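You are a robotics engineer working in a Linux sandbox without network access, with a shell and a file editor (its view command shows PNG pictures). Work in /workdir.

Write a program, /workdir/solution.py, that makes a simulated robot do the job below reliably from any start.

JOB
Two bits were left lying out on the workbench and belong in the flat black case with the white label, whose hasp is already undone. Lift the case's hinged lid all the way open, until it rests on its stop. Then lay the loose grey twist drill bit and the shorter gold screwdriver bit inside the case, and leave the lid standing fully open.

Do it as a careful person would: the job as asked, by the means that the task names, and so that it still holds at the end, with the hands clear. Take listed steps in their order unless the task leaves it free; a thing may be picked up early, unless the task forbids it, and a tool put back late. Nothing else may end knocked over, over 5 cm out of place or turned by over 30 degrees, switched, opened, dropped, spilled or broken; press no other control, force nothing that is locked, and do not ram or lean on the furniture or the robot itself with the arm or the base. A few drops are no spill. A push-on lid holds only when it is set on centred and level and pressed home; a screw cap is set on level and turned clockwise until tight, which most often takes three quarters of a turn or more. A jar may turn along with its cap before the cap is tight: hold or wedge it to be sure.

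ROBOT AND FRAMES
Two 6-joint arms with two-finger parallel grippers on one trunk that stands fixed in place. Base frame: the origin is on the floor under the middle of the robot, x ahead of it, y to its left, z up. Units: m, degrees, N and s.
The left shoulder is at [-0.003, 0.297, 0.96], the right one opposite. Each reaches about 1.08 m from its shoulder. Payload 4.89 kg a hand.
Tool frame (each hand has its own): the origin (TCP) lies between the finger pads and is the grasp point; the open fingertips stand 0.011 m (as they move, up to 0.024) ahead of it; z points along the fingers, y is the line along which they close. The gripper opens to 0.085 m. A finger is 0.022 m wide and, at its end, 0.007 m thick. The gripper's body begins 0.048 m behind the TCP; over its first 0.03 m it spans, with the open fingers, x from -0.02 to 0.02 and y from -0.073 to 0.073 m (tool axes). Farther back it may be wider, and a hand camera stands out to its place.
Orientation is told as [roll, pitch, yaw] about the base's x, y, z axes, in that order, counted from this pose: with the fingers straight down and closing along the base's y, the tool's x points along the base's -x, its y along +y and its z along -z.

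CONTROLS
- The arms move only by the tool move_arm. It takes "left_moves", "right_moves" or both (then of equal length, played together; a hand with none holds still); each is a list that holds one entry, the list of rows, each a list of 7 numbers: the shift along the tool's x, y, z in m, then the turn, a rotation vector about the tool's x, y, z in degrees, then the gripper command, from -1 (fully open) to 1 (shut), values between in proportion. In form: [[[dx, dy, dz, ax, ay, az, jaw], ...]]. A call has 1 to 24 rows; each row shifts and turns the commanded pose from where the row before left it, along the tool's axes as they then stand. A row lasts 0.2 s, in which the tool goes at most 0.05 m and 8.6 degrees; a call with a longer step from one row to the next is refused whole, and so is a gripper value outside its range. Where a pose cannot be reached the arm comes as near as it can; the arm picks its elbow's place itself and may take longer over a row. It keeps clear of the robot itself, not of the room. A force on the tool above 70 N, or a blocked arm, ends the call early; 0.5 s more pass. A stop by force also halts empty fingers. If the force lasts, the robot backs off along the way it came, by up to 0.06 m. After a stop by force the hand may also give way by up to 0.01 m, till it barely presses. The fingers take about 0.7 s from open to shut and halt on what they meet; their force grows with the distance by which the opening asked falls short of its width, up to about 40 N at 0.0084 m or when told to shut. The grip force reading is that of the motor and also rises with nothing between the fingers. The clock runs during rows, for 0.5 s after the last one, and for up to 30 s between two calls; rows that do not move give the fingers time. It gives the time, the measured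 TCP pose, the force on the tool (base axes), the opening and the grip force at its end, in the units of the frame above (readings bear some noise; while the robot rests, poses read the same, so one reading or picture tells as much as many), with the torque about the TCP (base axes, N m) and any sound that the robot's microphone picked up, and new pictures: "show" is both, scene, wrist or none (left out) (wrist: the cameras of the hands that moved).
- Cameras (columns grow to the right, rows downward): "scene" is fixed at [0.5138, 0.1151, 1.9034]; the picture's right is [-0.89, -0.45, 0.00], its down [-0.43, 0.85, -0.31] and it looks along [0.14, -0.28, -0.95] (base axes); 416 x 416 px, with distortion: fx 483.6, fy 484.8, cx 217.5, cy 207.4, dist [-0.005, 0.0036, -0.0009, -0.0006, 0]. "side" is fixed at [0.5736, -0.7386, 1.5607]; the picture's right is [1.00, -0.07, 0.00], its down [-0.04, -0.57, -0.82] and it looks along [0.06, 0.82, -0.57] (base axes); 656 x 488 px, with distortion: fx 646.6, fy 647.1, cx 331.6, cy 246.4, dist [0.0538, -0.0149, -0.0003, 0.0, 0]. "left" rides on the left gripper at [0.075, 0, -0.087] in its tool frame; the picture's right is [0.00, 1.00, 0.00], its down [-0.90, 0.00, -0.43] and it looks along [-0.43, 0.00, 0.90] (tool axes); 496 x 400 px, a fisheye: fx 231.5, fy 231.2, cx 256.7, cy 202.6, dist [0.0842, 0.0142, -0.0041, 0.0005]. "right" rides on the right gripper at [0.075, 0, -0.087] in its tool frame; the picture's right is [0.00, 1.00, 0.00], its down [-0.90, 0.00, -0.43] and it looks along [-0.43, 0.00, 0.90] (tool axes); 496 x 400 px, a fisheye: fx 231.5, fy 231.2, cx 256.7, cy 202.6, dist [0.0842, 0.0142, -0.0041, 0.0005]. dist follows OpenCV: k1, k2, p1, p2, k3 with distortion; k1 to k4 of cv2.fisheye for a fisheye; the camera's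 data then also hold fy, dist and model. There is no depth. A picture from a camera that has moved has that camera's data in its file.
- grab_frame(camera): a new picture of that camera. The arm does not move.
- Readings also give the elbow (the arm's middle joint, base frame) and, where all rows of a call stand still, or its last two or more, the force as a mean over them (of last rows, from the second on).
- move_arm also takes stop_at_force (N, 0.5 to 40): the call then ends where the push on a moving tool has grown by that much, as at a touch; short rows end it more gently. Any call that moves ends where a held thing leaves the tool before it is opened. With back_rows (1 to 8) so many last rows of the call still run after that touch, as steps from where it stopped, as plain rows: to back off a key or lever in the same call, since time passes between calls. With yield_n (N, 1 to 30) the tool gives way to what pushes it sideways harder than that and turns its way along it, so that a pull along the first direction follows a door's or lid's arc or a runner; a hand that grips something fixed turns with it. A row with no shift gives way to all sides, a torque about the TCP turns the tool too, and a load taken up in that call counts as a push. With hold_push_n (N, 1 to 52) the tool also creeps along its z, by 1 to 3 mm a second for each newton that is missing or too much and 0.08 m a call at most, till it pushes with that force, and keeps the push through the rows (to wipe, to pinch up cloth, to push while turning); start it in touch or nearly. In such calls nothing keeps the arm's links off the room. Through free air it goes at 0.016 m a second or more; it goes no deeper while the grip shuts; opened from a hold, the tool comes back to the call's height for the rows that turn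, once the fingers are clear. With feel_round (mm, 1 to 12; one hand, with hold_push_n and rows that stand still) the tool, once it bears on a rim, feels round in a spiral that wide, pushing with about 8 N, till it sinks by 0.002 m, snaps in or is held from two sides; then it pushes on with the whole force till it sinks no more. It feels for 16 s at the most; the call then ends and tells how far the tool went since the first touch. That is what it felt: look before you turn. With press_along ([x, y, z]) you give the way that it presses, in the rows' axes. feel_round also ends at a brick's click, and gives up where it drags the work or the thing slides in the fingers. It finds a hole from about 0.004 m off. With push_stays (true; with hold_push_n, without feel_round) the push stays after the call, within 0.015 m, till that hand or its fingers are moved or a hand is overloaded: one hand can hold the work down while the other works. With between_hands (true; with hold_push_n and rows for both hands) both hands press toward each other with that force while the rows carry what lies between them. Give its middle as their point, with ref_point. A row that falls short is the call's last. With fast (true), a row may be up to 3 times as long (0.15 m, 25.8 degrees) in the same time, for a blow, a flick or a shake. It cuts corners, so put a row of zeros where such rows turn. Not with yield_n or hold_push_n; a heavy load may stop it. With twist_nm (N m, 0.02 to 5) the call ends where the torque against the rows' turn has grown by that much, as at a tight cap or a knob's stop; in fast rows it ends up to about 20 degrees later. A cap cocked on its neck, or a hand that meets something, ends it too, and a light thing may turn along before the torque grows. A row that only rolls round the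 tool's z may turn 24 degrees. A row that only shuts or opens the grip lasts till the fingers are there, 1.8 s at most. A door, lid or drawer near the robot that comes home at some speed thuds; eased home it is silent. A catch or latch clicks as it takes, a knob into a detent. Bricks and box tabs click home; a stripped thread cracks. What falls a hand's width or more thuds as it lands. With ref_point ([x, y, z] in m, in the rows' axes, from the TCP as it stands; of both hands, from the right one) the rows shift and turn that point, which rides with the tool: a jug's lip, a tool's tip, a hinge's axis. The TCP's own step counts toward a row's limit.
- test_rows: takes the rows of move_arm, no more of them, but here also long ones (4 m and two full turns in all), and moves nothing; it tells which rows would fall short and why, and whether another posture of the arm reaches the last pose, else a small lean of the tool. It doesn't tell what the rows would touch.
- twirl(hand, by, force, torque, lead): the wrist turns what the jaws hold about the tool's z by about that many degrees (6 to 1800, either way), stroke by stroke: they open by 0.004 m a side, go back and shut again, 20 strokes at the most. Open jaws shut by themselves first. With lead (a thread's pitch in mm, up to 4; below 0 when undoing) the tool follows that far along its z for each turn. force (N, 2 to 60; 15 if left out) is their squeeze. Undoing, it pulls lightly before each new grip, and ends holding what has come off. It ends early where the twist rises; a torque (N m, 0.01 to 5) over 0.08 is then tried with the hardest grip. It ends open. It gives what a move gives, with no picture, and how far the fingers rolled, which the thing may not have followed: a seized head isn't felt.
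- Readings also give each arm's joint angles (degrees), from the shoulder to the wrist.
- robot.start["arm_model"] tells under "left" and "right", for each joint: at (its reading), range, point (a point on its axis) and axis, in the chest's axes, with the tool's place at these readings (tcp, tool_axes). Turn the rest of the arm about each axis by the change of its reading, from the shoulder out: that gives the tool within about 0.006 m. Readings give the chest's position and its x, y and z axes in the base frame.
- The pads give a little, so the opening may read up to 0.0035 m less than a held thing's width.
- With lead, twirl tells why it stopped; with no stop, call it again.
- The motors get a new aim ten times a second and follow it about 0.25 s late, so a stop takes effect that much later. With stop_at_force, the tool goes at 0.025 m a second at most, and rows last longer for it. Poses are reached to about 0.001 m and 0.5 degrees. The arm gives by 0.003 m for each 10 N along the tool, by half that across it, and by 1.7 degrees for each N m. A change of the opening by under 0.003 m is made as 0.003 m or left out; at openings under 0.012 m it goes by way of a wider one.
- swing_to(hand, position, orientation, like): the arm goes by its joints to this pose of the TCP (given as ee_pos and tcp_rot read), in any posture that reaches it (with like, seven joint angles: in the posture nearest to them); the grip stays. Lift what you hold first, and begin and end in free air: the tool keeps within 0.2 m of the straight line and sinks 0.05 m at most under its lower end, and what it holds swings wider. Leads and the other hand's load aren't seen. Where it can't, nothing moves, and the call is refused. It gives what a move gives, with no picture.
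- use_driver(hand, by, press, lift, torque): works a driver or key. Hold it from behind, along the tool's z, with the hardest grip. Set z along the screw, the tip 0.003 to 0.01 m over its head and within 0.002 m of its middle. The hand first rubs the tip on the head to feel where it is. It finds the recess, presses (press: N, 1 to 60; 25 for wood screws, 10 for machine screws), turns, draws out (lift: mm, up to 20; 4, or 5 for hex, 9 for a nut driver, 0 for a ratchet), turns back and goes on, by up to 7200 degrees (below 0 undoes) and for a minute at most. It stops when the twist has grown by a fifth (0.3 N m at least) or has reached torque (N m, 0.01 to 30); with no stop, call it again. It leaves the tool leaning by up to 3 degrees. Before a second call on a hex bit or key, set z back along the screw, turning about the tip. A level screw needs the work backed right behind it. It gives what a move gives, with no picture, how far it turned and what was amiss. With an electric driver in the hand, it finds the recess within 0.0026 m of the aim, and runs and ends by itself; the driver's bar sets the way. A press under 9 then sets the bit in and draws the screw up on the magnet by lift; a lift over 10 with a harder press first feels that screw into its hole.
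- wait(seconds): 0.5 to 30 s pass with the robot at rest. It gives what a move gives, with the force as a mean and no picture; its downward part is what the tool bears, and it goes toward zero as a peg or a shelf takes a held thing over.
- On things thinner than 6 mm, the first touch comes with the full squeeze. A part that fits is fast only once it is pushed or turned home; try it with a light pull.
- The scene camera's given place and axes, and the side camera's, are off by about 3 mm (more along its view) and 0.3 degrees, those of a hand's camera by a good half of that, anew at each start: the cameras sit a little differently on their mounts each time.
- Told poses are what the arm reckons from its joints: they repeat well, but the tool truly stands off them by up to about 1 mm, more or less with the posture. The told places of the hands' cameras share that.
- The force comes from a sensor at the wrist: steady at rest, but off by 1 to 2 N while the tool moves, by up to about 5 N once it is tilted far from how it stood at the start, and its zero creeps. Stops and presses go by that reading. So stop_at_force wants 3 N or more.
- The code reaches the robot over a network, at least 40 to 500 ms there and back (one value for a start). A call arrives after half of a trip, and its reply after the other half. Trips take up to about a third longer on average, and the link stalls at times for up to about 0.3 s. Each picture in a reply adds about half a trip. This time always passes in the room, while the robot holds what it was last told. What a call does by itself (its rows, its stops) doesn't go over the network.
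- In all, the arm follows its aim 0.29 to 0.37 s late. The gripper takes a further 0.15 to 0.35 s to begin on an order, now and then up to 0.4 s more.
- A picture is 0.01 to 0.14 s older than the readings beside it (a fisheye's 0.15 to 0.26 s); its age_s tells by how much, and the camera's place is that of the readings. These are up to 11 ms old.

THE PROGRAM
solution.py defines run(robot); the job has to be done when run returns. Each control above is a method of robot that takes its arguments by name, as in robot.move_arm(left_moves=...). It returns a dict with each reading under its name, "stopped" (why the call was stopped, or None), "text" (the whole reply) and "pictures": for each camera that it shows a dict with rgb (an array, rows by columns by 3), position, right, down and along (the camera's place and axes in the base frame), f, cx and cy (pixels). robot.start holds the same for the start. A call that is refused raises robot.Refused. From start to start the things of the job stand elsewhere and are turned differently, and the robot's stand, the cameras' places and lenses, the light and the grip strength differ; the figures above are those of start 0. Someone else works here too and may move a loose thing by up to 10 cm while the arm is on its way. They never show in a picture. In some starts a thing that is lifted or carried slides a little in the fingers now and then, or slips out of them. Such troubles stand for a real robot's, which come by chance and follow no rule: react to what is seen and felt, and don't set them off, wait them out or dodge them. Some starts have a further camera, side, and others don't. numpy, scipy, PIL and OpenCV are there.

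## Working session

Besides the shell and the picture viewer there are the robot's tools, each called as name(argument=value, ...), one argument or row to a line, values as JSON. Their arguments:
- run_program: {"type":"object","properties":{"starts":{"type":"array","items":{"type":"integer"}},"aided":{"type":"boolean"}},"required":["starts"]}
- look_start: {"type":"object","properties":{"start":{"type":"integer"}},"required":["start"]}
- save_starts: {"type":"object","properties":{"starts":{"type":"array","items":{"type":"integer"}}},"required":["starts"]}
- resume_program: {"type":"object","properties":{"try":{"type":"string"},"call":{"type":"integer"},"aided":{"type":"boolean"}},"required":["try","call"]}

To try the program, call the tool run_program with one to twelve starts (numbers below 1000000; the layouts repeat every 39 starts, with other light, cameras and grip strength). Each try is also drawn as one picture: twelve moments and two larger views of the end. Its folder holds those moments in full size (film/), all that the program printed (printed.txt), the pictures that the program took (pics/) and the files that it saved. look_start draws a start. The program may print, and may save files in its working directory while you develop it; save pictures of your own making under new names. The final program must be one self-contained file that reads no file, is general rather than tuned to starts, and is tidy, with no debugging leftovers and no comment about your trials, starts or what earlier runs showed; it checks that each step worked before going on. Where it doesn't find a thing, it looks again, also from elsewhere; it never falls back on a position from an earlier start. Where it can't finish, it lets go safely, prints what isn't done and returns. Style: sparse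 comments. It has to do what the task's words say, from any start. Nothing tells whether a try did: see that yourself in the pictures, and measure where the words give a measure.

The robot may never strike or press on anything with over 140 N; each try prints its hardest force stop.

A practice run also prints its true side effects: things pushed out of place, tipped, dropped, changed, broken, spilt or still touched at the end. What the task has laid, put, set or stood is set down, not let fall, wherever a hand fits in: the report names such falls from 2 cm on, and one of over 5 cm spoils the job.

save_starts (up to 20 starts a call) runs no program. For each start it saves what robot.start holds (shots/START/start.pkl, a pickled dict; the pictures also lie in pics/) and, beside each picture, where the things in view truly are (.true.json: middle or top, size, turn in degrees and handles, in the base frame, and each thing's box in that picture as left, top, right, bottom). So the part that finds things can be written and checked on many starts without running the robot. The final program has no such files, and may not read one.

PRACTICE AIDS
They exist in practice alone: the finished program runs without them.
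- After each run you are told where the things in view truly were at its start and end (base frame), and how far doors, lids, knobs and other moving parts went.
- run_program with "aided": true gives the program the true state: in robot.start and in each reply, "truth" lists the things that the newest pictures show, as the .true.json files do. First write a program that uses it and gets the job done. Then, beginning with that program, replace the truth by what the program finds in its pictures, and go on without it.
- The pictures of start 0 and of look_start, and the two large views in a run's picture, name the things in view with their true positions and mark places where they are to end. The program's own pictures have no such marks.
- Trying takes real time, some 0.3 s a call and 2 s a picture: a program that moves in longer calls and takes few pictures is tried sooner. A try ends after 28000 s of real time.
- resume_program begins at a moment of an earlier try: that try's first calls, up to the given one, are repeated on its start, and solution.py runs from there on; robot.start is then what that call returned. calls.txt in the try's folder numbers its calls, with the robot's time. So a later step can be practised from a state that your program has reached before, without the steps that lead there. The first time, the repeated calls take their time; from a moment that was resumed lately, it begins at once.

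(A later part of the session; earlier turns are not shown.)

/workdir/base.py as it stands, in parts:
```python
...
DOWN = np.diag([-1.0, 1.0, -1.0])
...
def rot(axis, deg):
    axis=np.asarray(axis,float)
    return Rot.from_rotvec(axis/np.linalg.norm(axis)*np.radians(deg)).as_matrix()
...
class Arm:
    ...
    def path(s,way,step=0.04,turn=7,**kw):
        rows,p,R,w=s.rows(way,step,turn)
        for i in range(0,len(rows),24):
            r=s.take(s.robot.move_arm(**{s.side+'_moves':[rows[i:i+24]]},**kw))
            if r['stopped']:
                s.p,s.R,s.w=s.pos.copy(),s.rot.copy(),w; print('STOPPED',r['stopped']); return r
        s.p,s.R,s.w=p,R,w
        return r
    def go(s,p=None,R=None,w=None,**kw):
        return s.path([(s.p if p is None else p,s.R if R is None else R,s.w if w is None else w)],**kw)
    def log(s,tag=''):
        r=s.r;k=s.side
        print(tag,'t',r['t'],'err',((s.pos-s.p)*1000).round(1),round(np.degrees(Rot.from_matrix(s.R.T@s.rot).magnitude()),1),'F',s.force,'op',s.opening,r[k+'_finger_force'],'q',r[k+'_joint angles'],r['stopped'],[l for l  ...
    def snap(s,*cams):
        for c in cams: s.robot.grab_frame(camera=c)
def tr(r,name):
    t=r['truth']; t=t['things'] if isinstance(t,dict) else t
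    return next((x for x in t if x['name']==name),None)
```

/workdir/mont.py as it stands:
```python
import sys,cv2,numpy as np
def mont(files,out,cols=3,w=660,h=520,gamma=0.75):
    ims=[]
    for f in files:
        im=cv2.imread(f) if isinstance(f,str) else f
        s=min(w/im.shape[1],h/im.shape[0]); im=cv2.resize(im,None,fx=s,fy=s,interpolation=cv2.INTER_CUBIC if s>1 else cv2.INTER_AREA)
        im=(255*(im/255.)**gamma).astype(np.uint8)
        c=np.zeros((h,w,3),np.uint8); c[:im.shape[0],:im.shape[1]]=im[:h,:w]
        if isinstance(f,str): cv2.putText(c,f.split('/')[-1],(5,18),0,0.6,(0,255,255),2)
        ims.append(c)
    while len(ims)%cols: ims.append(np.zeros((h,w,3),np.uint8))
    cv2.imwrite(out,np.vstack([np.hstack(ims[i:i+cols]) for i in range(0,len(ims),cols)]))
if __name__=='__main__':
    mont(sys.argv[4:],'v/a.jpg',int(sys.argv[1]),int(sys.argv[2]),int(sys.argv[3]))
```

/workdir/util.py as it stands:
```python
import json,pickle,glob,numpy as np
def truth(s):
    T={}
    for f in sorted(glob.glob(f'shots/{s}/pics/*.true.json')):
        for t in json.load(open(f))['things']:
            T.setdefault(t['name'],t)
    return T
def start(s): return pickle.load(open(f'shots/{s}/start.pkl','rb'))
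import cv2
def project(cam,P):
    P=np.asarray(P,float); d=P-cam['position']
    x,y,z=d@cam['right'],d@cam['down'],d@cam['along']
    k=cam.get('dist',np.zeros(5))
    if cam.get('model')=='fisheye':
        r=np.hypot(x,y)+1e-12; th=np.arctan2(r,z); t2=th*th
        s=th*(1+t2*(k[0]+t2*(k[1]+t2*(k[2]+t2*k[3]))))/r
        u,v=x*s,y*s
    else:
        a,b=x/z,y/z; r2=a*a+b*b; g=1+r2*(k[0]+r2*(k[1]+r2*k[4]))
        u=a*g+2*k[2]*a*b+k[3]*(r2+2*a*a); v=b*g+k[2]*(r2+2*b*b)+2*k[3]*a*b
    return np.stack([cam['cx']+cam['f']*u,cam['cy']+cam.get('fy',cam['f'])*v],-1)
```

View /workdir/v/a.jpg

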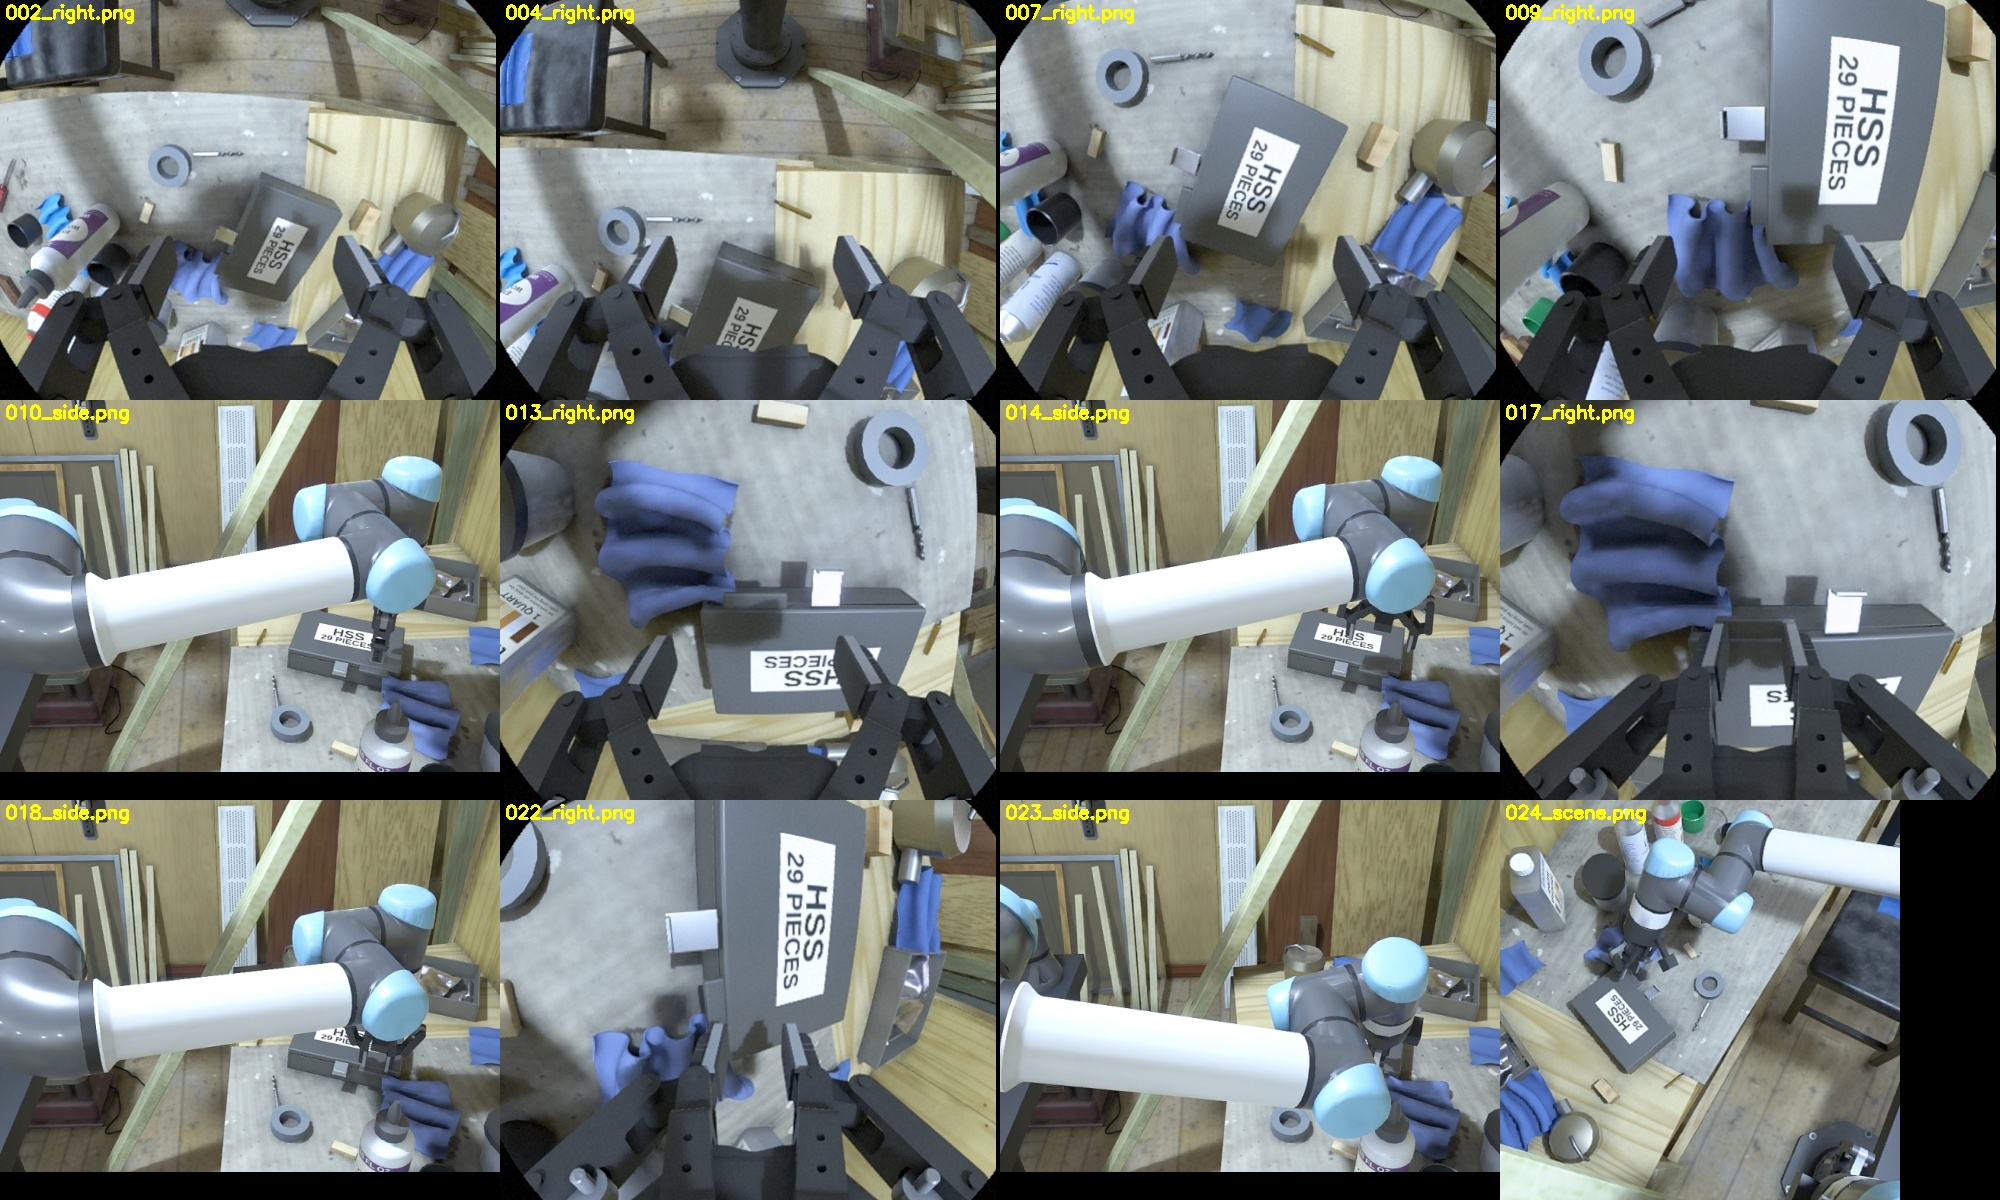

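```bash
cd /workdir; cat > kin.py <<'E'
from base import *
from util import start
M=start(0)['arm_model']['right']; CH=np.array([0,0,0.96])
J=[0,1,3,4,5,6]
AX=np.array(M['axis'])[J]; AX/=np.linalg.norm(AX,axis=1)[:,None]; PT=np.array(M['point'])[J]+CH; Q0=np.array(M['at'])[J]
T0=np.array(M['tcp'])+CH; R0=np.array(M['tool_axes']).T
def fk(q):
    R=np.eye(3); t=np.zeros(3); P=[];A=[]
    for a,p,d in zip(AX,PT,q-Q0):
        P.append(R@p+t); A.append(R@a); r=rot(a,d); t=t+R@(p-r@p); R=R@r
    return R@T0+t,R@R0,np.array(P),np.array(A)
def ik(p,R,q=None):
    q=np.array(Q0 if q is None else q,float)
    for i in range(80):
        t,r,P,A=fk(q); e=np.r_[p-t,0.3*Rot.from_matrix(R@r.T).as_rotvec()]
        if np.linalg.norm(e)<1e-5: return q,True
        Jm=np.vstack([np.cross(A,t-P).T,0.3*A.T]); d=np.degrees(Jm.T@np.linalg.solve(Jm@Jm.T+1e-5*np.eye(6),e))
        q=q+d*min(1,15/np.abs(d).max()); q[2]=max(q[2],3)
    return q,False
def spheres(q,w=0.085):
    t,R,P,A=fk(q); S=[]
    def cap(a,b,r,n):
        for s in np.linspace(0,1,max(2,int(np.linalg.norm(b-a)/0.015))): S.append((a+(b-a)*s,r,n))
    un=lambda v:v/np.linalg.norm(v)
    cap(P[2],P[3],0.045,'fore'); d=un(P[4]-P[3]); cap(P[3]-0.03*d,P[4],0.055,'w1')
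    d=un(P[5]-P[4]); cap(P[4]-0.03*d,P[5],0.055,'w2'); cap(P[5]-0.03*R[:,2],t-0.11*R[:,2],0.048,'w3')
    h=0.03+w/2
    cap(t+R@[0,-h+0.015,-0.065],t+R@[0,h-0.015,-0.065],0.022,'knuckle')
    cap(t+R@[0.075,-0.008,-0.097],t+R@[0.075,0.008,-0.097],0.026,'cam')
    return S
def clear(q,off,w=0.085):
    S=spheres(q,w); P=np.array([s[0] for s in S])-np.r_[off,0]; r=np.array([s[1] for s in S]); out={}
    def cyl(c,rad,top):
        a=np.maximum(np.linalg.norm(P[:,:2]-c,axis=1)-rad,0); b=np.maximum(P[:,2]-top,0); return np.hypot(a,b)-r
    D={'bottle':np.minimum(cyl([0.772,-0.355],0.032,1.07),cyl([0.772,-0.355],0.012,1.12)),'thinner':cyl([1.1,-0.205],0.06,1.11),'cup':cyl([0.773,0.202],0.055,1.005)}
    Rs=rot(Z,-1)@rot([0,1,0],-64); L=np.abs((P-[0.654,0.275,1.101])@Rs)-[1.214,0.045,0.045]
    D['stud']=np.linalg.norm(np.maximum(L,0),axis=1)-r
    return {k:(round(float(v.min()),3),S[v.argmin()][2]) for k,v in D.items()}
OFFS=[(0,0),(0,.05),(.05,0),(-.05,.05),(-.05,.1),(0,.1)]
E
cat > t1.py <<'E'
from kin import *
Y=rot(Z,-22)
for al in (30,40,50,60):
  for be in (0,15,25,35,45):
    res=[]
    for off in OFFS:
        c=np.array([0.805+off[0],-0.045+off[1],0])
        R=Y@rot([1,0,0],al)@rot([0,1,0],-be)@DOWN
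        q,ok=ik(c+Y@[0.05,-0.078,0.955],R); res.append((clear(q,off,0.03)['bottle'],ok,q))
    print(al,be,[r[0][0] for r in res],res[0][0][1],res[0][2].round(),all(r[1] for r in res))
print('end')
for al in (30,10,-10,-20):
  for be in (0,15,25,35,45):
    res=[]
    for off in OFFS:
        c=np.array([0.805+off[0],-0.045+off[1],0])
        R=Y@rot([1,0,0],al)@rot([0,1,0],-be)@DOWN
        q,ok=ik(c+Y@[0.05,0.105,1.08],R); res.append((clear(q,off,0.03)['stud'],ok,q))
    print(al,be,[r[0][0] for r in res],[int(r[2][2]) for r in res],all(r[1] for r in res))
E
python3 t1.py
```

```text
30 0 [0.023, 0.014, 0.023, 0.013, 0.004, 0.006] w1 [  3.  39.  74. 126.  63.  28.] True
30 15 [0.047, 0.037, 0.048, 0.035, 0.024, 0.026] w1 [  6.  36.  84. 148.  72.  36.] True
30 25 [0.058, 0.045, 0.06, 0.042, 0.029, 0.033] w1 [  8.  36.  89. 161.  79.  40.] True
30 35 [0.071, 0.058, 0.073, 0.054, 0.041, 0.046] w1 [ 10.  37.  92. 173.  88.  43.] True
30 45 [0.083, 0.07, 0.085, 0.066, 0.054, 0.059] w1 [ 13.  39.  94. 185.  97.  44.] True
40 0 [0.026, 0.018, 0.026, 0.017, 0.009, 0.01] w1 [  0.  38.  80. 136.  54.  28.] True
40 15 [0.055, 0.045, 0.056, 0.044, 0.033, 0.036] w1 [  3.  36.  89. 159.  63.  39.] True
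40 25 [0.072, 0.06, 0.073, 0.058, 0.045, 0.048] w1 [  5.  36.  93. 172.  71.  44.] True
40 35 [0.081, 0.067, 0.083, 0.064, 0.051, 0.055] w1 [  8.  38.  95. 183.  80.  48.] True
40 45 [0.087, 0.074, 0.089, 0.07, 0.057, 0.061] w1 [ 11.  40.  96. 193.  90.  50.] True
50 0 [0.011, 0.008, 0.011, 0.008, 0.004, 0.005] w2 [ -2.  39.  84. 146.  44.  30.] True
50 15 [0.044, 0.044, 0.044, 0.044, 0.041, 0.042] w3 [  1.  38.  92. 170.  54.  43.] True
50 25 [0.068, 0.067, 0.068, 0.067, 0.056, 0.059] w2 [  3.  39.  95. 183.  63.  49.] True
50 35 [0.089, 0.076, 0.09, 0.073, 0.059, 0.063] w1 [  6.  40.  97. 194.  73.  54.] True
50 45 [0.09, 0.077, 0.092, 0.073, 0.06, 0.064] w1 [  9.  42.  98. 203.  85.  57.] True
60 0 [0.0, -0.003, 0.0, -0.003, -0.007, -0.007] w2 [ -4.  42.  87. 158.  35.  33.] True
60 15 [0.032, 0.032, 0.032, 0.032, 0.031, 0.031] w3 [ -1.  42.  94. 183.  46.  50.] True
60 25 [0.058, 0.057, 0.058, 0.057, 0.057, 0.057] w2 [  1.  42.  96. 196.  56.  56.] True
60 35 [0.081, 0.08, 0.081, 0.077, 0.064, 0.068] w2 [  4.  43.  98. 205.  68.  61.] True
60 45 [0.092, 0.078, 0.094, 0.075, 0.061, 0.065] w1 [  8.  45.  98. 212.  80.  64.] True
end
30 0 [0.188, 0.196, 0.225, 0.188, 0.188, 0.227] [17, 3, 3, 31, 16, 3] False
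30 15 [0.169, 0.169, 0.169, 0.169, 0.169, 0.17] [39, 28, 12, 46, 35, 3] False
30 25 [0.157, 0.157, 0.157, 0.157, 0.157, 0.157] [47, 37, 28, 52, 42, 23] True
30 35 [0.147, 0.147, 0.147, 0.147, 0.147, 0.147] [52, 42, 36, 55, 46, 29] True
30 45 [0.139, 0.139, 0.139, 0.139, 0.139, 0.139] [54, 45, 40, 57, 47, 32] True
10 0 [0.269, 0.254, 0.219, 0.235, 0.303, 0.243] [78, 109, 91, 3, 104, 90] False
10 15 [0.181, 0.181, 0.192, 0.164, 0.189, 0.222] [3, 3, 3, 3, 3, 3] False
10 25 [0.142, 0.153, 0.168, 0.142, 0.163, 0.181] [17, 3, 3, 26, 3, 3] False
10 35 [0.134, 0.134, 0.137, 0.134, 0.134, 0.145] [31, 11, 3, 36, 18, 3] False
10 45 [0.121, 0.121, 0.121, 0.121, 0.121, 0.13] [40, 25, 17, 43, 28, 18] False
-10 0 [0.168, 0.179, 0.161, 0.175, 0.186, 0.176] [48, 45, 9, 51, 48, 9] False
-10 15 [0.227, 0.217, 0.178, 0.259, 0.231, 0.173] [109, 93, 67, 115, 95, 37] False
-10 25 [0.108, 0.271, 0.254, 0.287, 0.298, 0.241] [3, 33, 63, 78, 33, 96] False
-10 35 [0.101, 0.104, 0.108, 0.098, 0.11, 0.125] [3, 3, 3, 3, 3, 3] False
-10 45 [0.085, 0.097, 0.093, 0.085, 0.1, 0.114] [13, 3, 3, 18, 3, 3] False
-20 0 [0.159, 0.163, 0.157, 0.178, 0.169, 0.176] [39, 17, 13, 57, 21, 14] False
-20 15 [0.178, 0.18, 0.147, 0.191, 0.195, 0.162] [76, 64, 39, 81, 68, 29] False
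-20 25 [0.259, 0.223, 0.21, 0.291, 0.243, 0.175] [78, 97, 94, 78, 101, 56] False
-20 35 [0.069, 0.091, 0.089, 0.073, 0.117, 0.281] [3, 3, 3, 3, 3, 33] False
-20 45 [0.068, 0.086, 0.074, 0.066, 0.082, 0.111] [3, 3, 3, 3, 3, 3] False
```

```bash
cd /workdir; cat >> util.py <<'E'
def loadpic(f):
    c={k:(np.array(v) if isinstance(v,list) else v) for k,v in json.load(open(f[:-4]+'.json')).items()}
    c['rgb']=cv2.imread(f)[:,:,::-1].copy(); return c
def ortho(cam,c,yaw,z,hu,hv,res):
    a=np.radians(yaw); U=np.array([np.cos(a),np.sin(a),0]); V=np.array([-np.sin(a),np.cos(a),0])
    us=np.arange(-hu,hu+1e-9,res); vs=np.arange(hv,-hv-1e-9,-res)
    P=np.array([c[0],c[1],z])+us[None,:,None]*U+vs[:,None,None]*V
    m=project(cam,P).astype(np.float32)
    return cv2.remap(cam['rgb'],m[...,0],m[...,1],cv2.INTER_CUBIC)
E
python3 -c "
from util import *
ims=[]
for n in ['007','009','013','022']:
    c=loadpic(f'runs/003_start0/pics/{n}_right.png')
    im=ortho(c,[0.805,-0.045],-22,0.950,0.12,0.11,0.00025)[:,:,::-1].copy()
    im=(255*(im/255.)**0.7).astype(np.uint8)
    for u in range(-120,121,20):
        cv2.line(im,(480+u*4,0),(480+u*4,880),(0,255,255),1); cv2.putText(im,str(u),(482+u*4,14),0,0.45,(0,0,255),1)
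    for v in range(-100,101,20):
        cv2.line(im,(0,440-v*4),(960,440-v*4),(0,255,255),1); cv2.putText(im,str(v),(2,438-v*4),0,0.45,(0,0,255),1)
    ims.append(im)
cv2.imwrite('v/a.jpg',np.vstack([np.hstack(ims[:2]),np.hstack(ims[2:])]))
"
```

```text
(no output)
```

View /workdir/v/a.jpg

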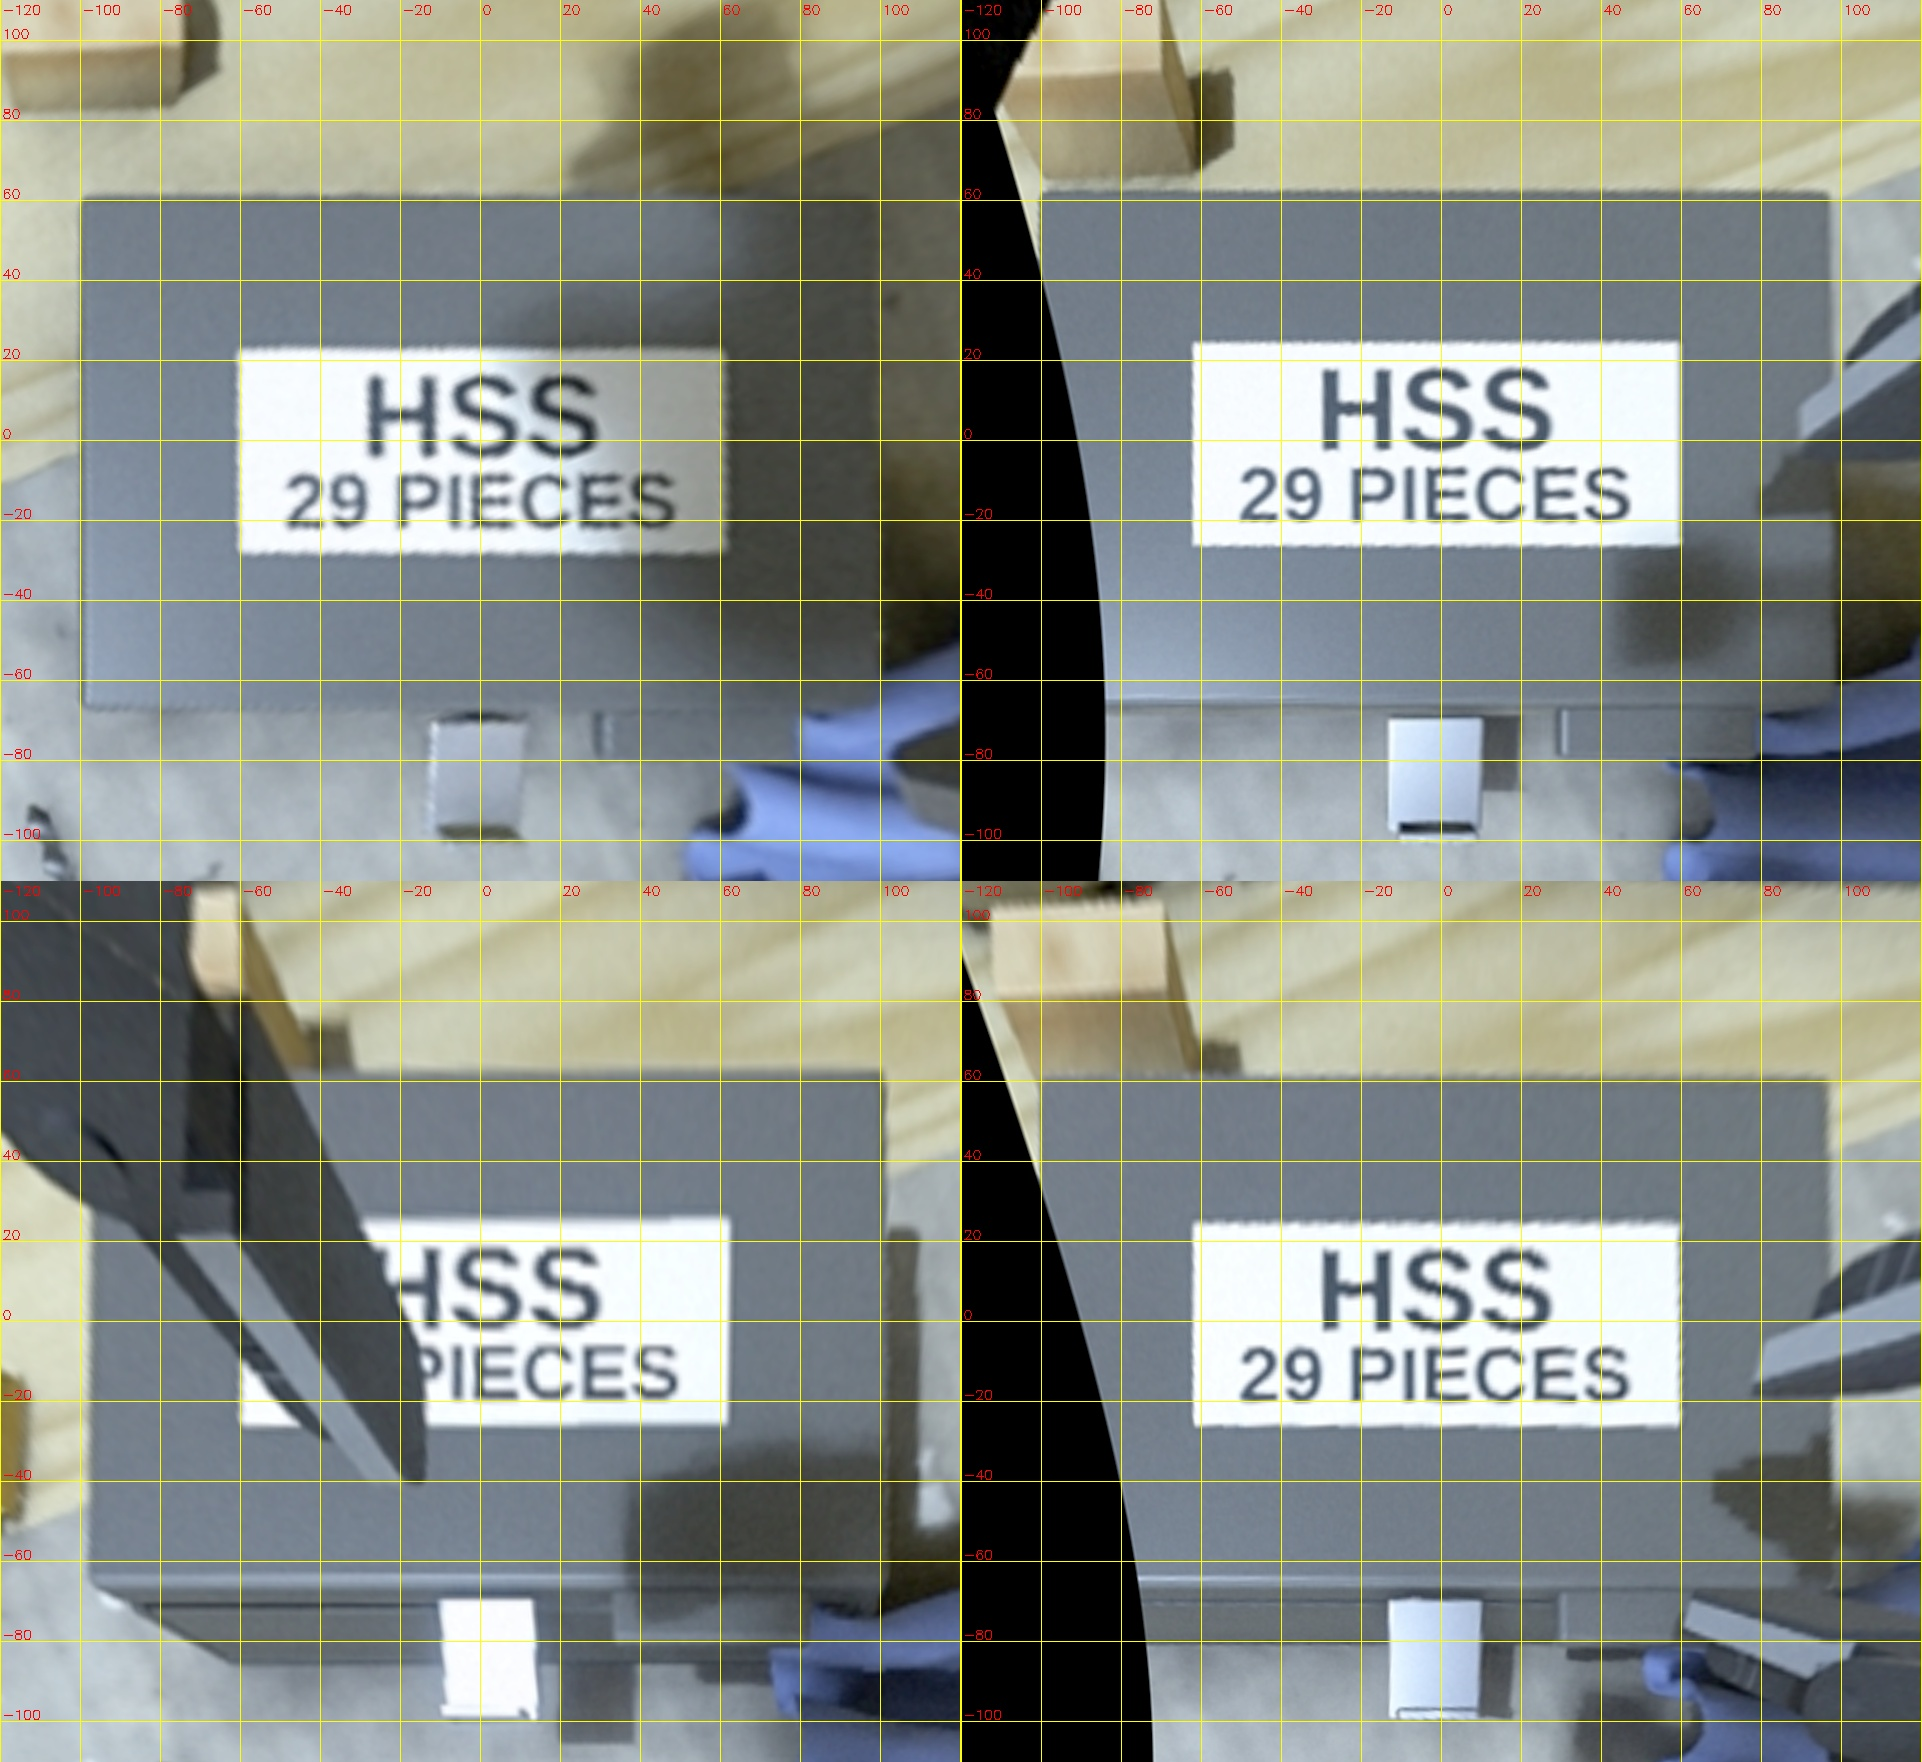

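```bash
cd /workdir; cat > e2.py <<'E'
def tipz(w): return 0.024-(0.0569-np.sqrt(0.0571**2-(w/2-0.0048)**2))*13/14
def run(robot):
    a=Arm(robot)
    lid=tr(robot.start,'drill bit case lid'); c=np.array(lid['centre']); c[1]+=0.001; c[2]=0
    Y=rot(Z,-22); H=np.array([0,0.0646,0.938]); X=[1,0,0]
    def pose(th,al,be,w,s,gap=0.0,u=0.048):
        E=H+rot(X,-th)@(np.array([u,-0.080,0.942])-H)
        Ra=rot(X,al); R=Ra@rot([0,1,0],-be)@DOWN
        b=np.radians(be); L=tipz(w)+0.011*np.tan(b)-s/np.cos(b)
        p=E-L*R[:,2]+(w/2-gap)*R[:,1]
        return c+Y@p,Y@R,w
    def st(tag):
        a.log(tag); l=tr(robot.grab_frame(camera='side'),'drill bit case lid'); print('   lid',l and (l['now'],l['pivot'],l['axis']))
    p,R,w=pose(0,45,25,0.06,-0.03,0.005)
    a.go(p+[0,0,0.15],R,w); a.go(p); st('pre'); a.snap('right')
    a.go(*pose(0,45,25,0.06,0.014,0.003),stop_at_force=6); st('in'); a.snap('right')
    for th in (3,8,15,30,45):
        a.path([pose(t,45,25,0.06,0.014) for t in np.linspace(max(0,th-15),th,6) if t>getattr(a,'th',-1)],step=0.01); a.th=th; st(th)
    a.snap('right')
    a.path([pose(t,45,25,0.06,0.014) for t in (42,39,36)]); st('back 36')
    for th in (50,65,80,90,95,100,105,110):
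        a.path([pose(t,45-max(0,t-45)*25/65,25,0.06,0.014) for t in np.linspace(th-15,th,6) if t>a.th or th==50 and t>36],step=0.01); a.th=th; st(th)
    a.snap('right','scene')
    a.go(a.p-0.05*a.R[:,2]); st('out')
    a.go(c+Y@[0,-0.03,1.13],Y@rot([0,1,0],-20)@DOWN); st('look'); a.snap('right','scene')
E
cat base.py e2.py > solution.py
```

```text
(no output)
```

run_program(
  starts=[0],
  aided=true,
)

```text
start 0: the program ran to its end; ended at 42 s after 44 calls; force stops 0; side effects: none; picture: runs/004_start0/film.png
truly, at the start (base frame, m): drill bit case lid middle [0.805, -0.046, 0.945], turned to 0.2 degrees (shut 0.0, open 110.0); drill bit middle [0.66, -0.13, 0.904], turned 90.0 degrees; drill bit case top [0.805, -0.045, 0.905], turned -22.0 degrees; driver bit middle [0.647, 0.021, 0.903], turned -115.0 degrees; long treated stud middle [0.654, 0.275, 1.101], turned -1.0 degrees; insulating tape roll middle [0.675, -0.205, 0.909], turned 0.0 degrees
truly, at the end (base frame, m): drill bit case lid middle [0.841, 0.046, 0.999], turned to 110.0 degrees (shut 0.0, open 110.0); drill bit middle [0.66, -0.13, 0.904], turned 90.0 degrees; drill bit case top [0.808, -0.041, 0.905], turned -20.0 degrees; driver bit middle [0.647, 0.021, 0.903], turned -115.0 degrees; drill bit case hasp middle [0.85, 0.074, 1.077], turned to 79.9 degrees (shut 0.0, open 80.0); drill bit case middle [0.808, -0.041, 0.919], turned -20.0 degrees; drill bit middle [0.755, -0.054, 0.909], turned -20.0 degrees; drill bit middle [0.84, -0.085, 0.909], turned -20.0 degrees; drill bit middle [0.776, 0.002, 0.909], turned -20.0 degrees; drill bit middle [0.86, -0.029, 0.909], turned -20.0 degrees; denim rag middle [0.889, -0.193, 0.916], its own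 corners [[0.904, -0.288, 0.911], [0.955, -0.135, 0.902], [0.859, -0.116, 0.936], [0.809, -0.218, 0.914]], 43% lying open; pine offcut middle [0.76, 0.105, 0.916], turned -20.0 degrees; insulating tape roll middle [0.675, -0.205, 0.909], turned 0.0 degrees; maple offcut middle [0.755, -0.26, 0.906], turned -30.0 degrees; exterior wood glue bottle middle [0.772, -0.355, 1.01], turned -50.0 degrees; can cap middle [1.1, -0.205, 1.095], turned -55.0 degrees
truly, parts that move: drill bit case lid turns from 0 (shut) to 110 (open) degrees: 0.2 at the start, 0.2 to 110 on the way, 110 at the end; drill bit case hasp turns from 0 (shut) to 80 (open) degrees: 80 at the start, 79.9 to 80 on the way, 79.9 at the end; dry lube can nozzle slides from 0 (shut) to 4 (open) mm: -0 at the start, -0 to -0 on the way, -0 at the end; steel hinge leaf turns from 0 (shut) to 175 (open) degrees: 0 at the start, 0 to 0 on the way, 0 at the end
 0.0])
15 t 14.6 err [-0.2 -0.4  0.1] 0.3 F [-0.8 -2.2 -0.8] op 0.0604 1.1 q [6.1, 34.0, 0.0, 90.8, 171.3, 68.7, 48.0] None []
   lid (14.6, [0.829, 0.016, 0.938], [-0.93, 0.37, 0.0])
30 t 16.8 err [-0.3 -0.1  0.1] 0.3 F [-0.7 -0.8 -0.5] op 0.0604 0.2 q [7.3, 32.7, 0.0, 87.1, 166.7, 69.5, 48.9] None []
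   lid (29.7, [0.829, 0.016, 0.938], [-0.93, 0.37, 0.0])
45 t 18.9 err [ 0.3 -0.1  0.1] 0.3 F [-2.2 -1.1 -0.2] op 0.0604 0.3 q [9.1, 33.0, 0.0, 81.8, 162.1, 70.9, 50.2] None []
   lid (44.8, [0.829, 0.016, 0.938], [-0.93, 0.37, 0.0])
back 36 t 21.1 err [-0.5  0.1  0.4] 0.2 F [-1.   0.4  1.3] op 0.0604 0.1 q [7.9, 32.6, 0.0, 85.2, 164.9, 70.0, 49.4] None []
   lid (44.8, [0.829, 0.016, 0.938], [-0.93, 0.37, 0.0])
50 t 23.2 err [-0.6 -0.2 -0.3] 0.3 F [-0.2 -1.6  0.5] op 0.0604 1.2 q [10.3, 33.4, 0.0, 79.0, 158.5, 73.0, 49.7] None []
   lid (50.0, [0.829, 0.016, 0.938], [-0.93, 0.37, 0.0])
65 t 25.4 err [ 0.  -0.7  0. ] 0.1 F [-1.4 -0.9 -0.3] op 0.0604 0.3 q [13.8, 36.2, 0.0, 68.7, 147.6, 78.6, 48.8] None []
   lid (65.8, [0.829, 0.016, 0.938], [-0.93, 0.37, 0.0])
80 t 27.6 err [-0.4 -0.2  0.3] 0.2 F [-0.6 -0.6  0.5] op 0.0604 0.2 q [17.3, 41.2, 0.0, 56.3, 136.5, 84.2, 48.5] None []
   lid (81.5, [0.829, 0.016, 0.938], [-0.93, 0.37, 0.0])
90 t 29.6 err [-0.2  0.1  0.1] 0.2 F [-0.6 -0.4  1. ] op 0.0604 0.1 q [19.6, 46.0, 0.0, 46.4, 129.0, 88.1, 48.4] None []
   lid (92.3, [0.829, 0.016, 0.938], [-0.93, 0.37, 0.0])
95 t 31.2 err [-0.4 -0.3  0.4] 0.3 F [-0.8 -0.4  0.6] op 0.0604 0.6 q [20.7, 48.8, 0.0, 40.9, 124.9, 90.0, 48.4] None []
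   lid (97.6, [0.829, 0.016, 0.938], [-0.93, 0.37, 0.0])
100 t 32.8 err [0.2 0.2 0.2] 0.3 F [-0.9 -0.6  0.2] op 0.0604 0.3 q [21.7, 52.3, 0.0, 34.1, 120.1, 91.5, 48.5] None []
   lid (103.0, [0.829, 0.016, 0.938], [-0.93, 0.37, 0.0])
105 t 34.4 err [ 0.8 -0.5  0.5] 0.2 F [-0.7 -0.8  0.2] op 0.0604 0.4 q [22.6, 55.8, 0.0, 27.5, 116.1, 93.2, 48.5] None []
   lid (108.0, [0.829, 0.016, 0.938], [-0.93, 0.37, 0.0])
110 t 36.0 err [-0.1 -0.2  1.2] 0.2 F [-1.  -1.3  2.3] op 0.0604 0.9 q [23.7, 60.8, 0.0, 17.7, 109.9, 95.0, 48.6] None []
   lid (110.0, [0.83, 0.018, 0.938], [-0.93, 0.37, -0.01])
out t 38.3 err [ 0.5 -0.1 -0. ] 0.2 F [ 0.2 -0.1 -0.3] op 0.0604 0.1 q [24.0, 54.8, 0.0, 23.2, 109.4, 95.2, 48.8] None []
   lid (110.0, [0.83, 0.02, 0.938], [-0.94, 0.34, 0.0])
look t 40.6 err [0.3 0.1 0.8] 0.1 F [1.1 0.9 0. ] op 0.0604 0.1 q [19.7, 37.6, 0.0, 47.2, 100.1, 103.1, 40.0] None []
   lid (110.0, [0.83, 0.02, 0.938], [-0.94, 0.34, 0.0])
```

```bash
cd /workdir; head -8 runs/004_start0/printed.txt | cut -c1-150; ls runs/004_start0/pics/*.png | xargs -n1 basename | tr '\n' ' '; P=runs/004_start0/pics; python3 mont.py 3 660 500 $(ls $P/*right.png | tail -4) $(ls $P/*side.png | tail -3 | head -2)
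```

```text
pre t 4.6 err [ 0.  -0.   0.5] 0.3 F [-1.1  0.   0.7] op 0.0604 0.1 q [3.5, 30.1, 0.0, 99.3, 175.3, 66.8, 46.1] None []
   lid (0.2, [0.829, 0.015, 0.938], [-0.93, 0.37, 0.0])
in t 8.0 err [0.  0.  0.7] 0.3 F [-1.3 -0.4  1. ] op 0.0604 0.0 q [5.4, 36.6, 0.0, 93.3, 176.3, 68.2, 47.5] None []
   lid (0.2, [0.829, 0.015, 0.938], [-0.93, 0.37, 0.0])
3 t 10.7 err [-0.1 -0.3 -0.5] 0.2 F [-1.5 -0.3 -0.7] op 0.0604 0.5 q [5.5, 36.1, 0.0, 92.7, 175.1, 68.3, 47.7] None []
   lid (2.2, [0.829, 0.015, 0.938], [-0.93, 0.37, 0.0])
8 t 12.8 err [ 0.  -0.2 -0.1] 0.3 F [-0.4 -1.1  0.2] op 0.0604 0.6 q [5.7, 35.1, 0.0, 92.1, 173.7, 68.4, 47.8] None []
   lid (7.3, [0.829, 0.016, 0.938], [-0.93, 0.37, 0.0])
000_left.png 000_right.png 000_scene.png 000_side.png 003_side.png 004_right.png 007_side.png 008_right.png 011_side.png 013_side.png 015_side.png 018_side.png 020_side.png 021_right.png 023_side.png 026_side.png 028_side.png 030_side.png 033_side.png 035_side.png 037_side.png 039_side.png 042_side.png 043_right.png 044_scene.png 046_side.png 048_side.png 049_right.png 050_scene.png 
```

View /workdir/v/a.jpg

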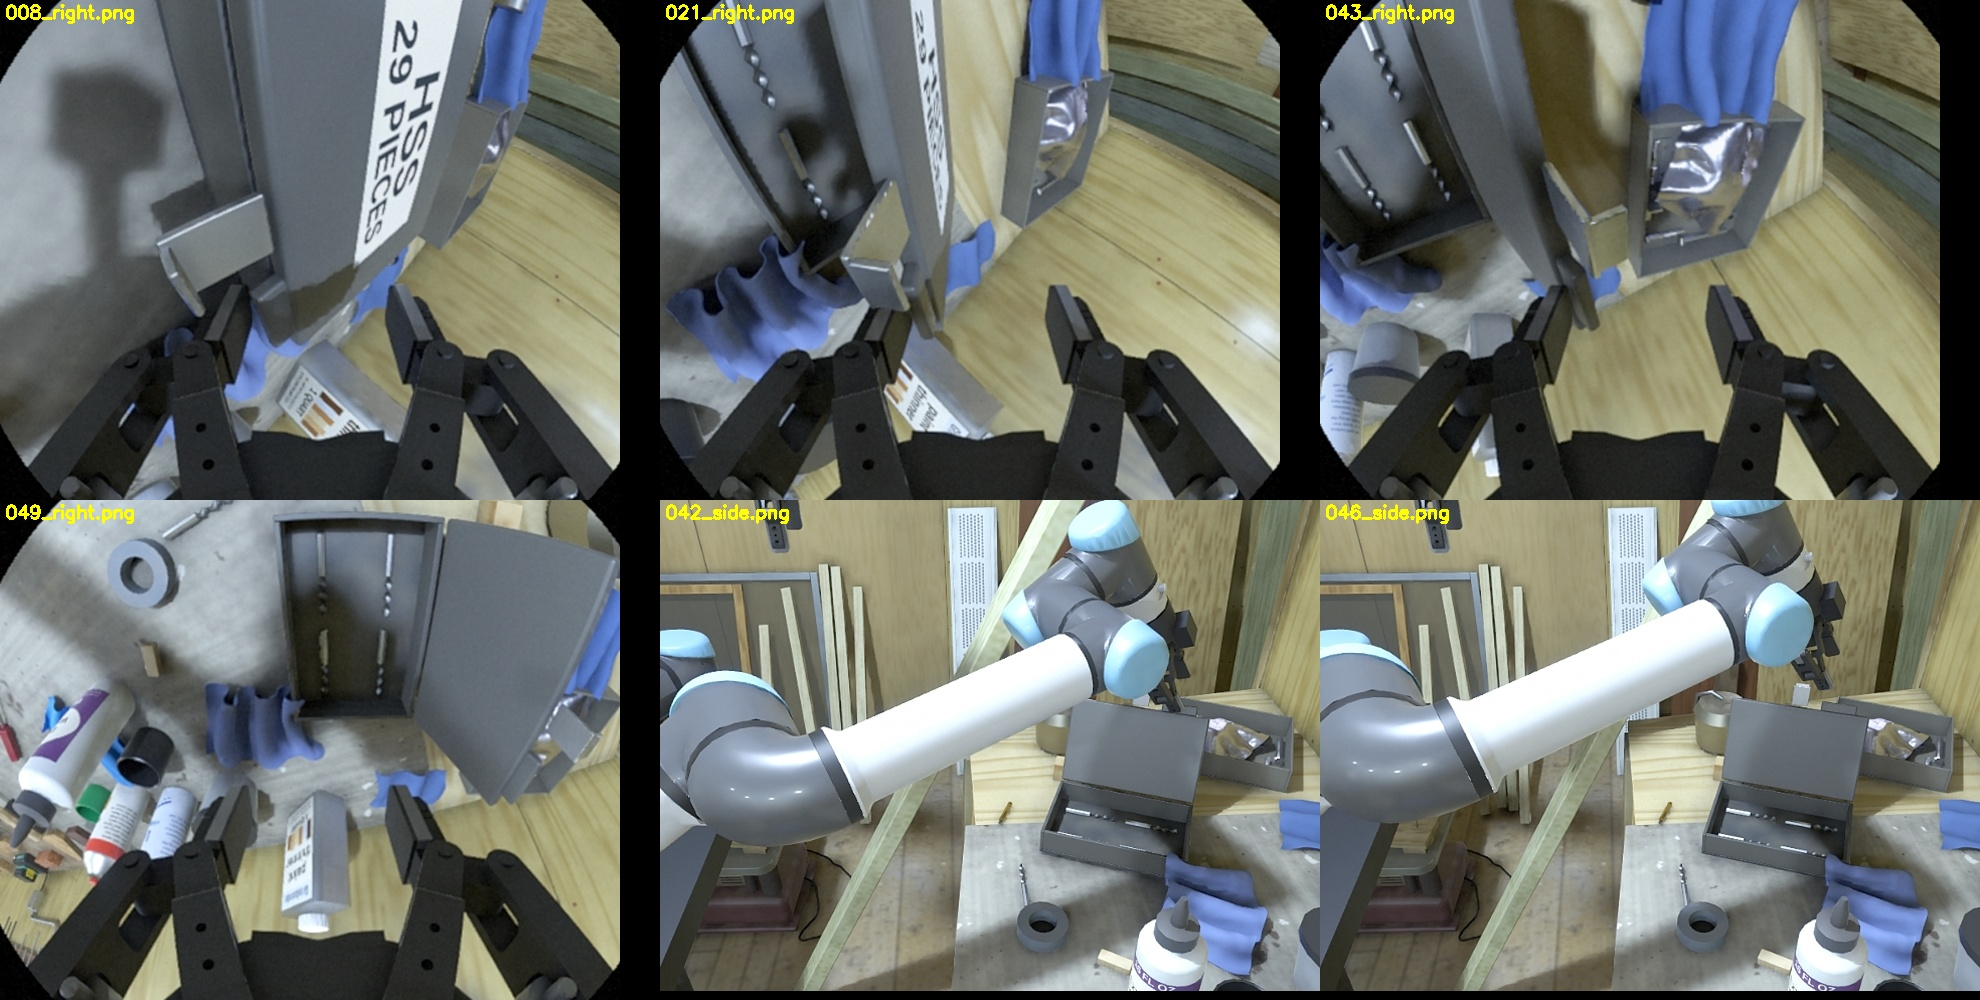

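```bash
cd /workdir; cat > e3.py <<'E'
def tipz(w): return 0.024-(0.0569-np.sqrt(0.0571**2-(w/2-0.0048)**2))*13/14
X=np.array([1.,0,0]); YY=np.array([0,1.,0])
def run(robot):
    DATA=[]; T={}
    def upd(r):
        for t in r['truth']:
            if t['name']=='drill bit':
                if np.linalg.norm(np.array(t['centre'][:2])-c0[:2])>0.1: T['drill bit']=t
            elif t['name']=='drill bit case':
                if 'top' in t: T[t['name']]=t
            else: T[t['name']]=t
    def see(tag,cam='right'):
        r=robot.grab_frame(camera=cam); upd(r); DATA.append((tag,cam,r['pictures'][cam],r['truth'],a.pos.copy(),a.rot.copy(),a.opening)); return r
    a=Arm(robot); l=Arm(robot,'left')
    lid=tr(robot.start,'drill bit case lid'); c=np.array(lid['centre']); c[1]+=0.001; c[2]=0; c0=c.copy(); upd(robot.start)
    l.go([0.33,0.27,1.32]); l.log('left')
    Y=rot(Z,-22); H=np.array([0,0.0646,0.938])
    def case():
        t=T.get('drill bit case')
        return (np.array([*t['top'][:2],0]),rot(Z,t['yaw'])) if t else (c0,rot(Z,-22))
    LOOK=rot(X,15)@rot(YY,-12)@DOWN
    a.go(c+Y@[-0.02,-0.05,1.11],Y@LOOK); a.log('look'); see('shut'); c,Y=case()
    R=rot(X,45)@rot(YY,-25)@DOWN; w=0.06
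    def hook(phi):
        K=H+rot(X,-phi)@[0.046,-np.interp(phi,[15,55],[0.135,0.120]),0]
        return c+Y@(K-R@[0.011,-w/2,tipz(w)]),Y@R,w
    p,Q,_=hook(-6)
    a.go(p-0.05*Q[:,2]+[0,0,0.04],Q,w); a.go(p-0.04*Q[:,2]); see('pre')
    a.go(p,stop_at_force=6); a.log('in')
    a.path([hook(f) for f in np.arange(-3,100,4.)]+[hook(f) for f in np.linspace(101,111.5,6)]); a.log('arc')
    a.path([hook(105),(hook(105)[0]-0.05*Q[:,2],Q,w)])
    LOOK2=rot(X,20)@rot(YY,-10)@DOWN
    a.go(c+Y@[-0.01,-0.02,1.12],Y@LOOK2,0.085); a.log('look2'); see('open'); see('open','scene'); c,Y=case(); print(T['drill bit case lid']['now'],T.get('drill bit case'))
    for name,dy,u in (('drill bit',-0.06,-0.048),('driver bit',0.06,0.026)):
        a.go(c+[-0.13,dy,1.09],DOWN,0.085); a.log('survey'); see('survey')
        for k in range(3):
            b=T[name]; P=np.array(b['centre']); yaw=(b['yaw']+55)%180-55
            G=rot(Z,yaw)@DOWN
            a.go([P[0],P[1],0.9+0.075],G,0.03); a.log('hover'); see('hover '+name)
            if np.linalg.norm(np.array(T[name]['centre'])-P)<0.004: break
            print('MOVED',P,T[name]['centre'])
        a.go([P[0],P[1],0.9+0.036]); see('low '+name)
        a.go([P[0],P[1],0.9+0.018],step=0.001,stop_at_force=4); a.log('touch'); print(a.pos[2]-tipz(0.03))
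        a.go(a.pos+[0,0,0.001]); a.log('up'); a.go(w=0.0); a.log('grip')
        a.go(a.p+[0,0,0.055],step=0.015); a.log('lift'); see('held '+name)
        c,Y=case(); PR=Y@rot(X,10)@DOWN
        a.go(c+Y@[u,-0.005,0.985],Y@rot(X,18)@DOWN,step=0.03); a.log('over'); see('over '+name)
        a.go(c+Y@[u,0,0.938],PR); a.go(c+Y@[u,0,0.922],step=0.001,stop_at_force=4); a.log('set'); print(a.pos[2])
        a.go(a.pos+[0,0,0.001]); a.go(w=0.02); a.go(c+Y@[u,-0.015,0.99],Y@rot(X,18)@DOWN,step=0.02); a.log('clear')
        a.go(c+Y@[-0.01,-0.02,1.12],Y@LOOK2,0.085); see('placed '+name)
    a.go(c+[-0.3,-0.1,1.2],DOWN); see('end','scene')
    pickle.dump(DATA,open('data.pkl','wb'))
    print(robot.test_rows(right_moves=[[[-0.2,0,0,0,0,0,-1],[-0.3,0,0,0,0,0,-1]]]))
E
cat base.py e3.py > solution.py
```

```text
(no output)
```

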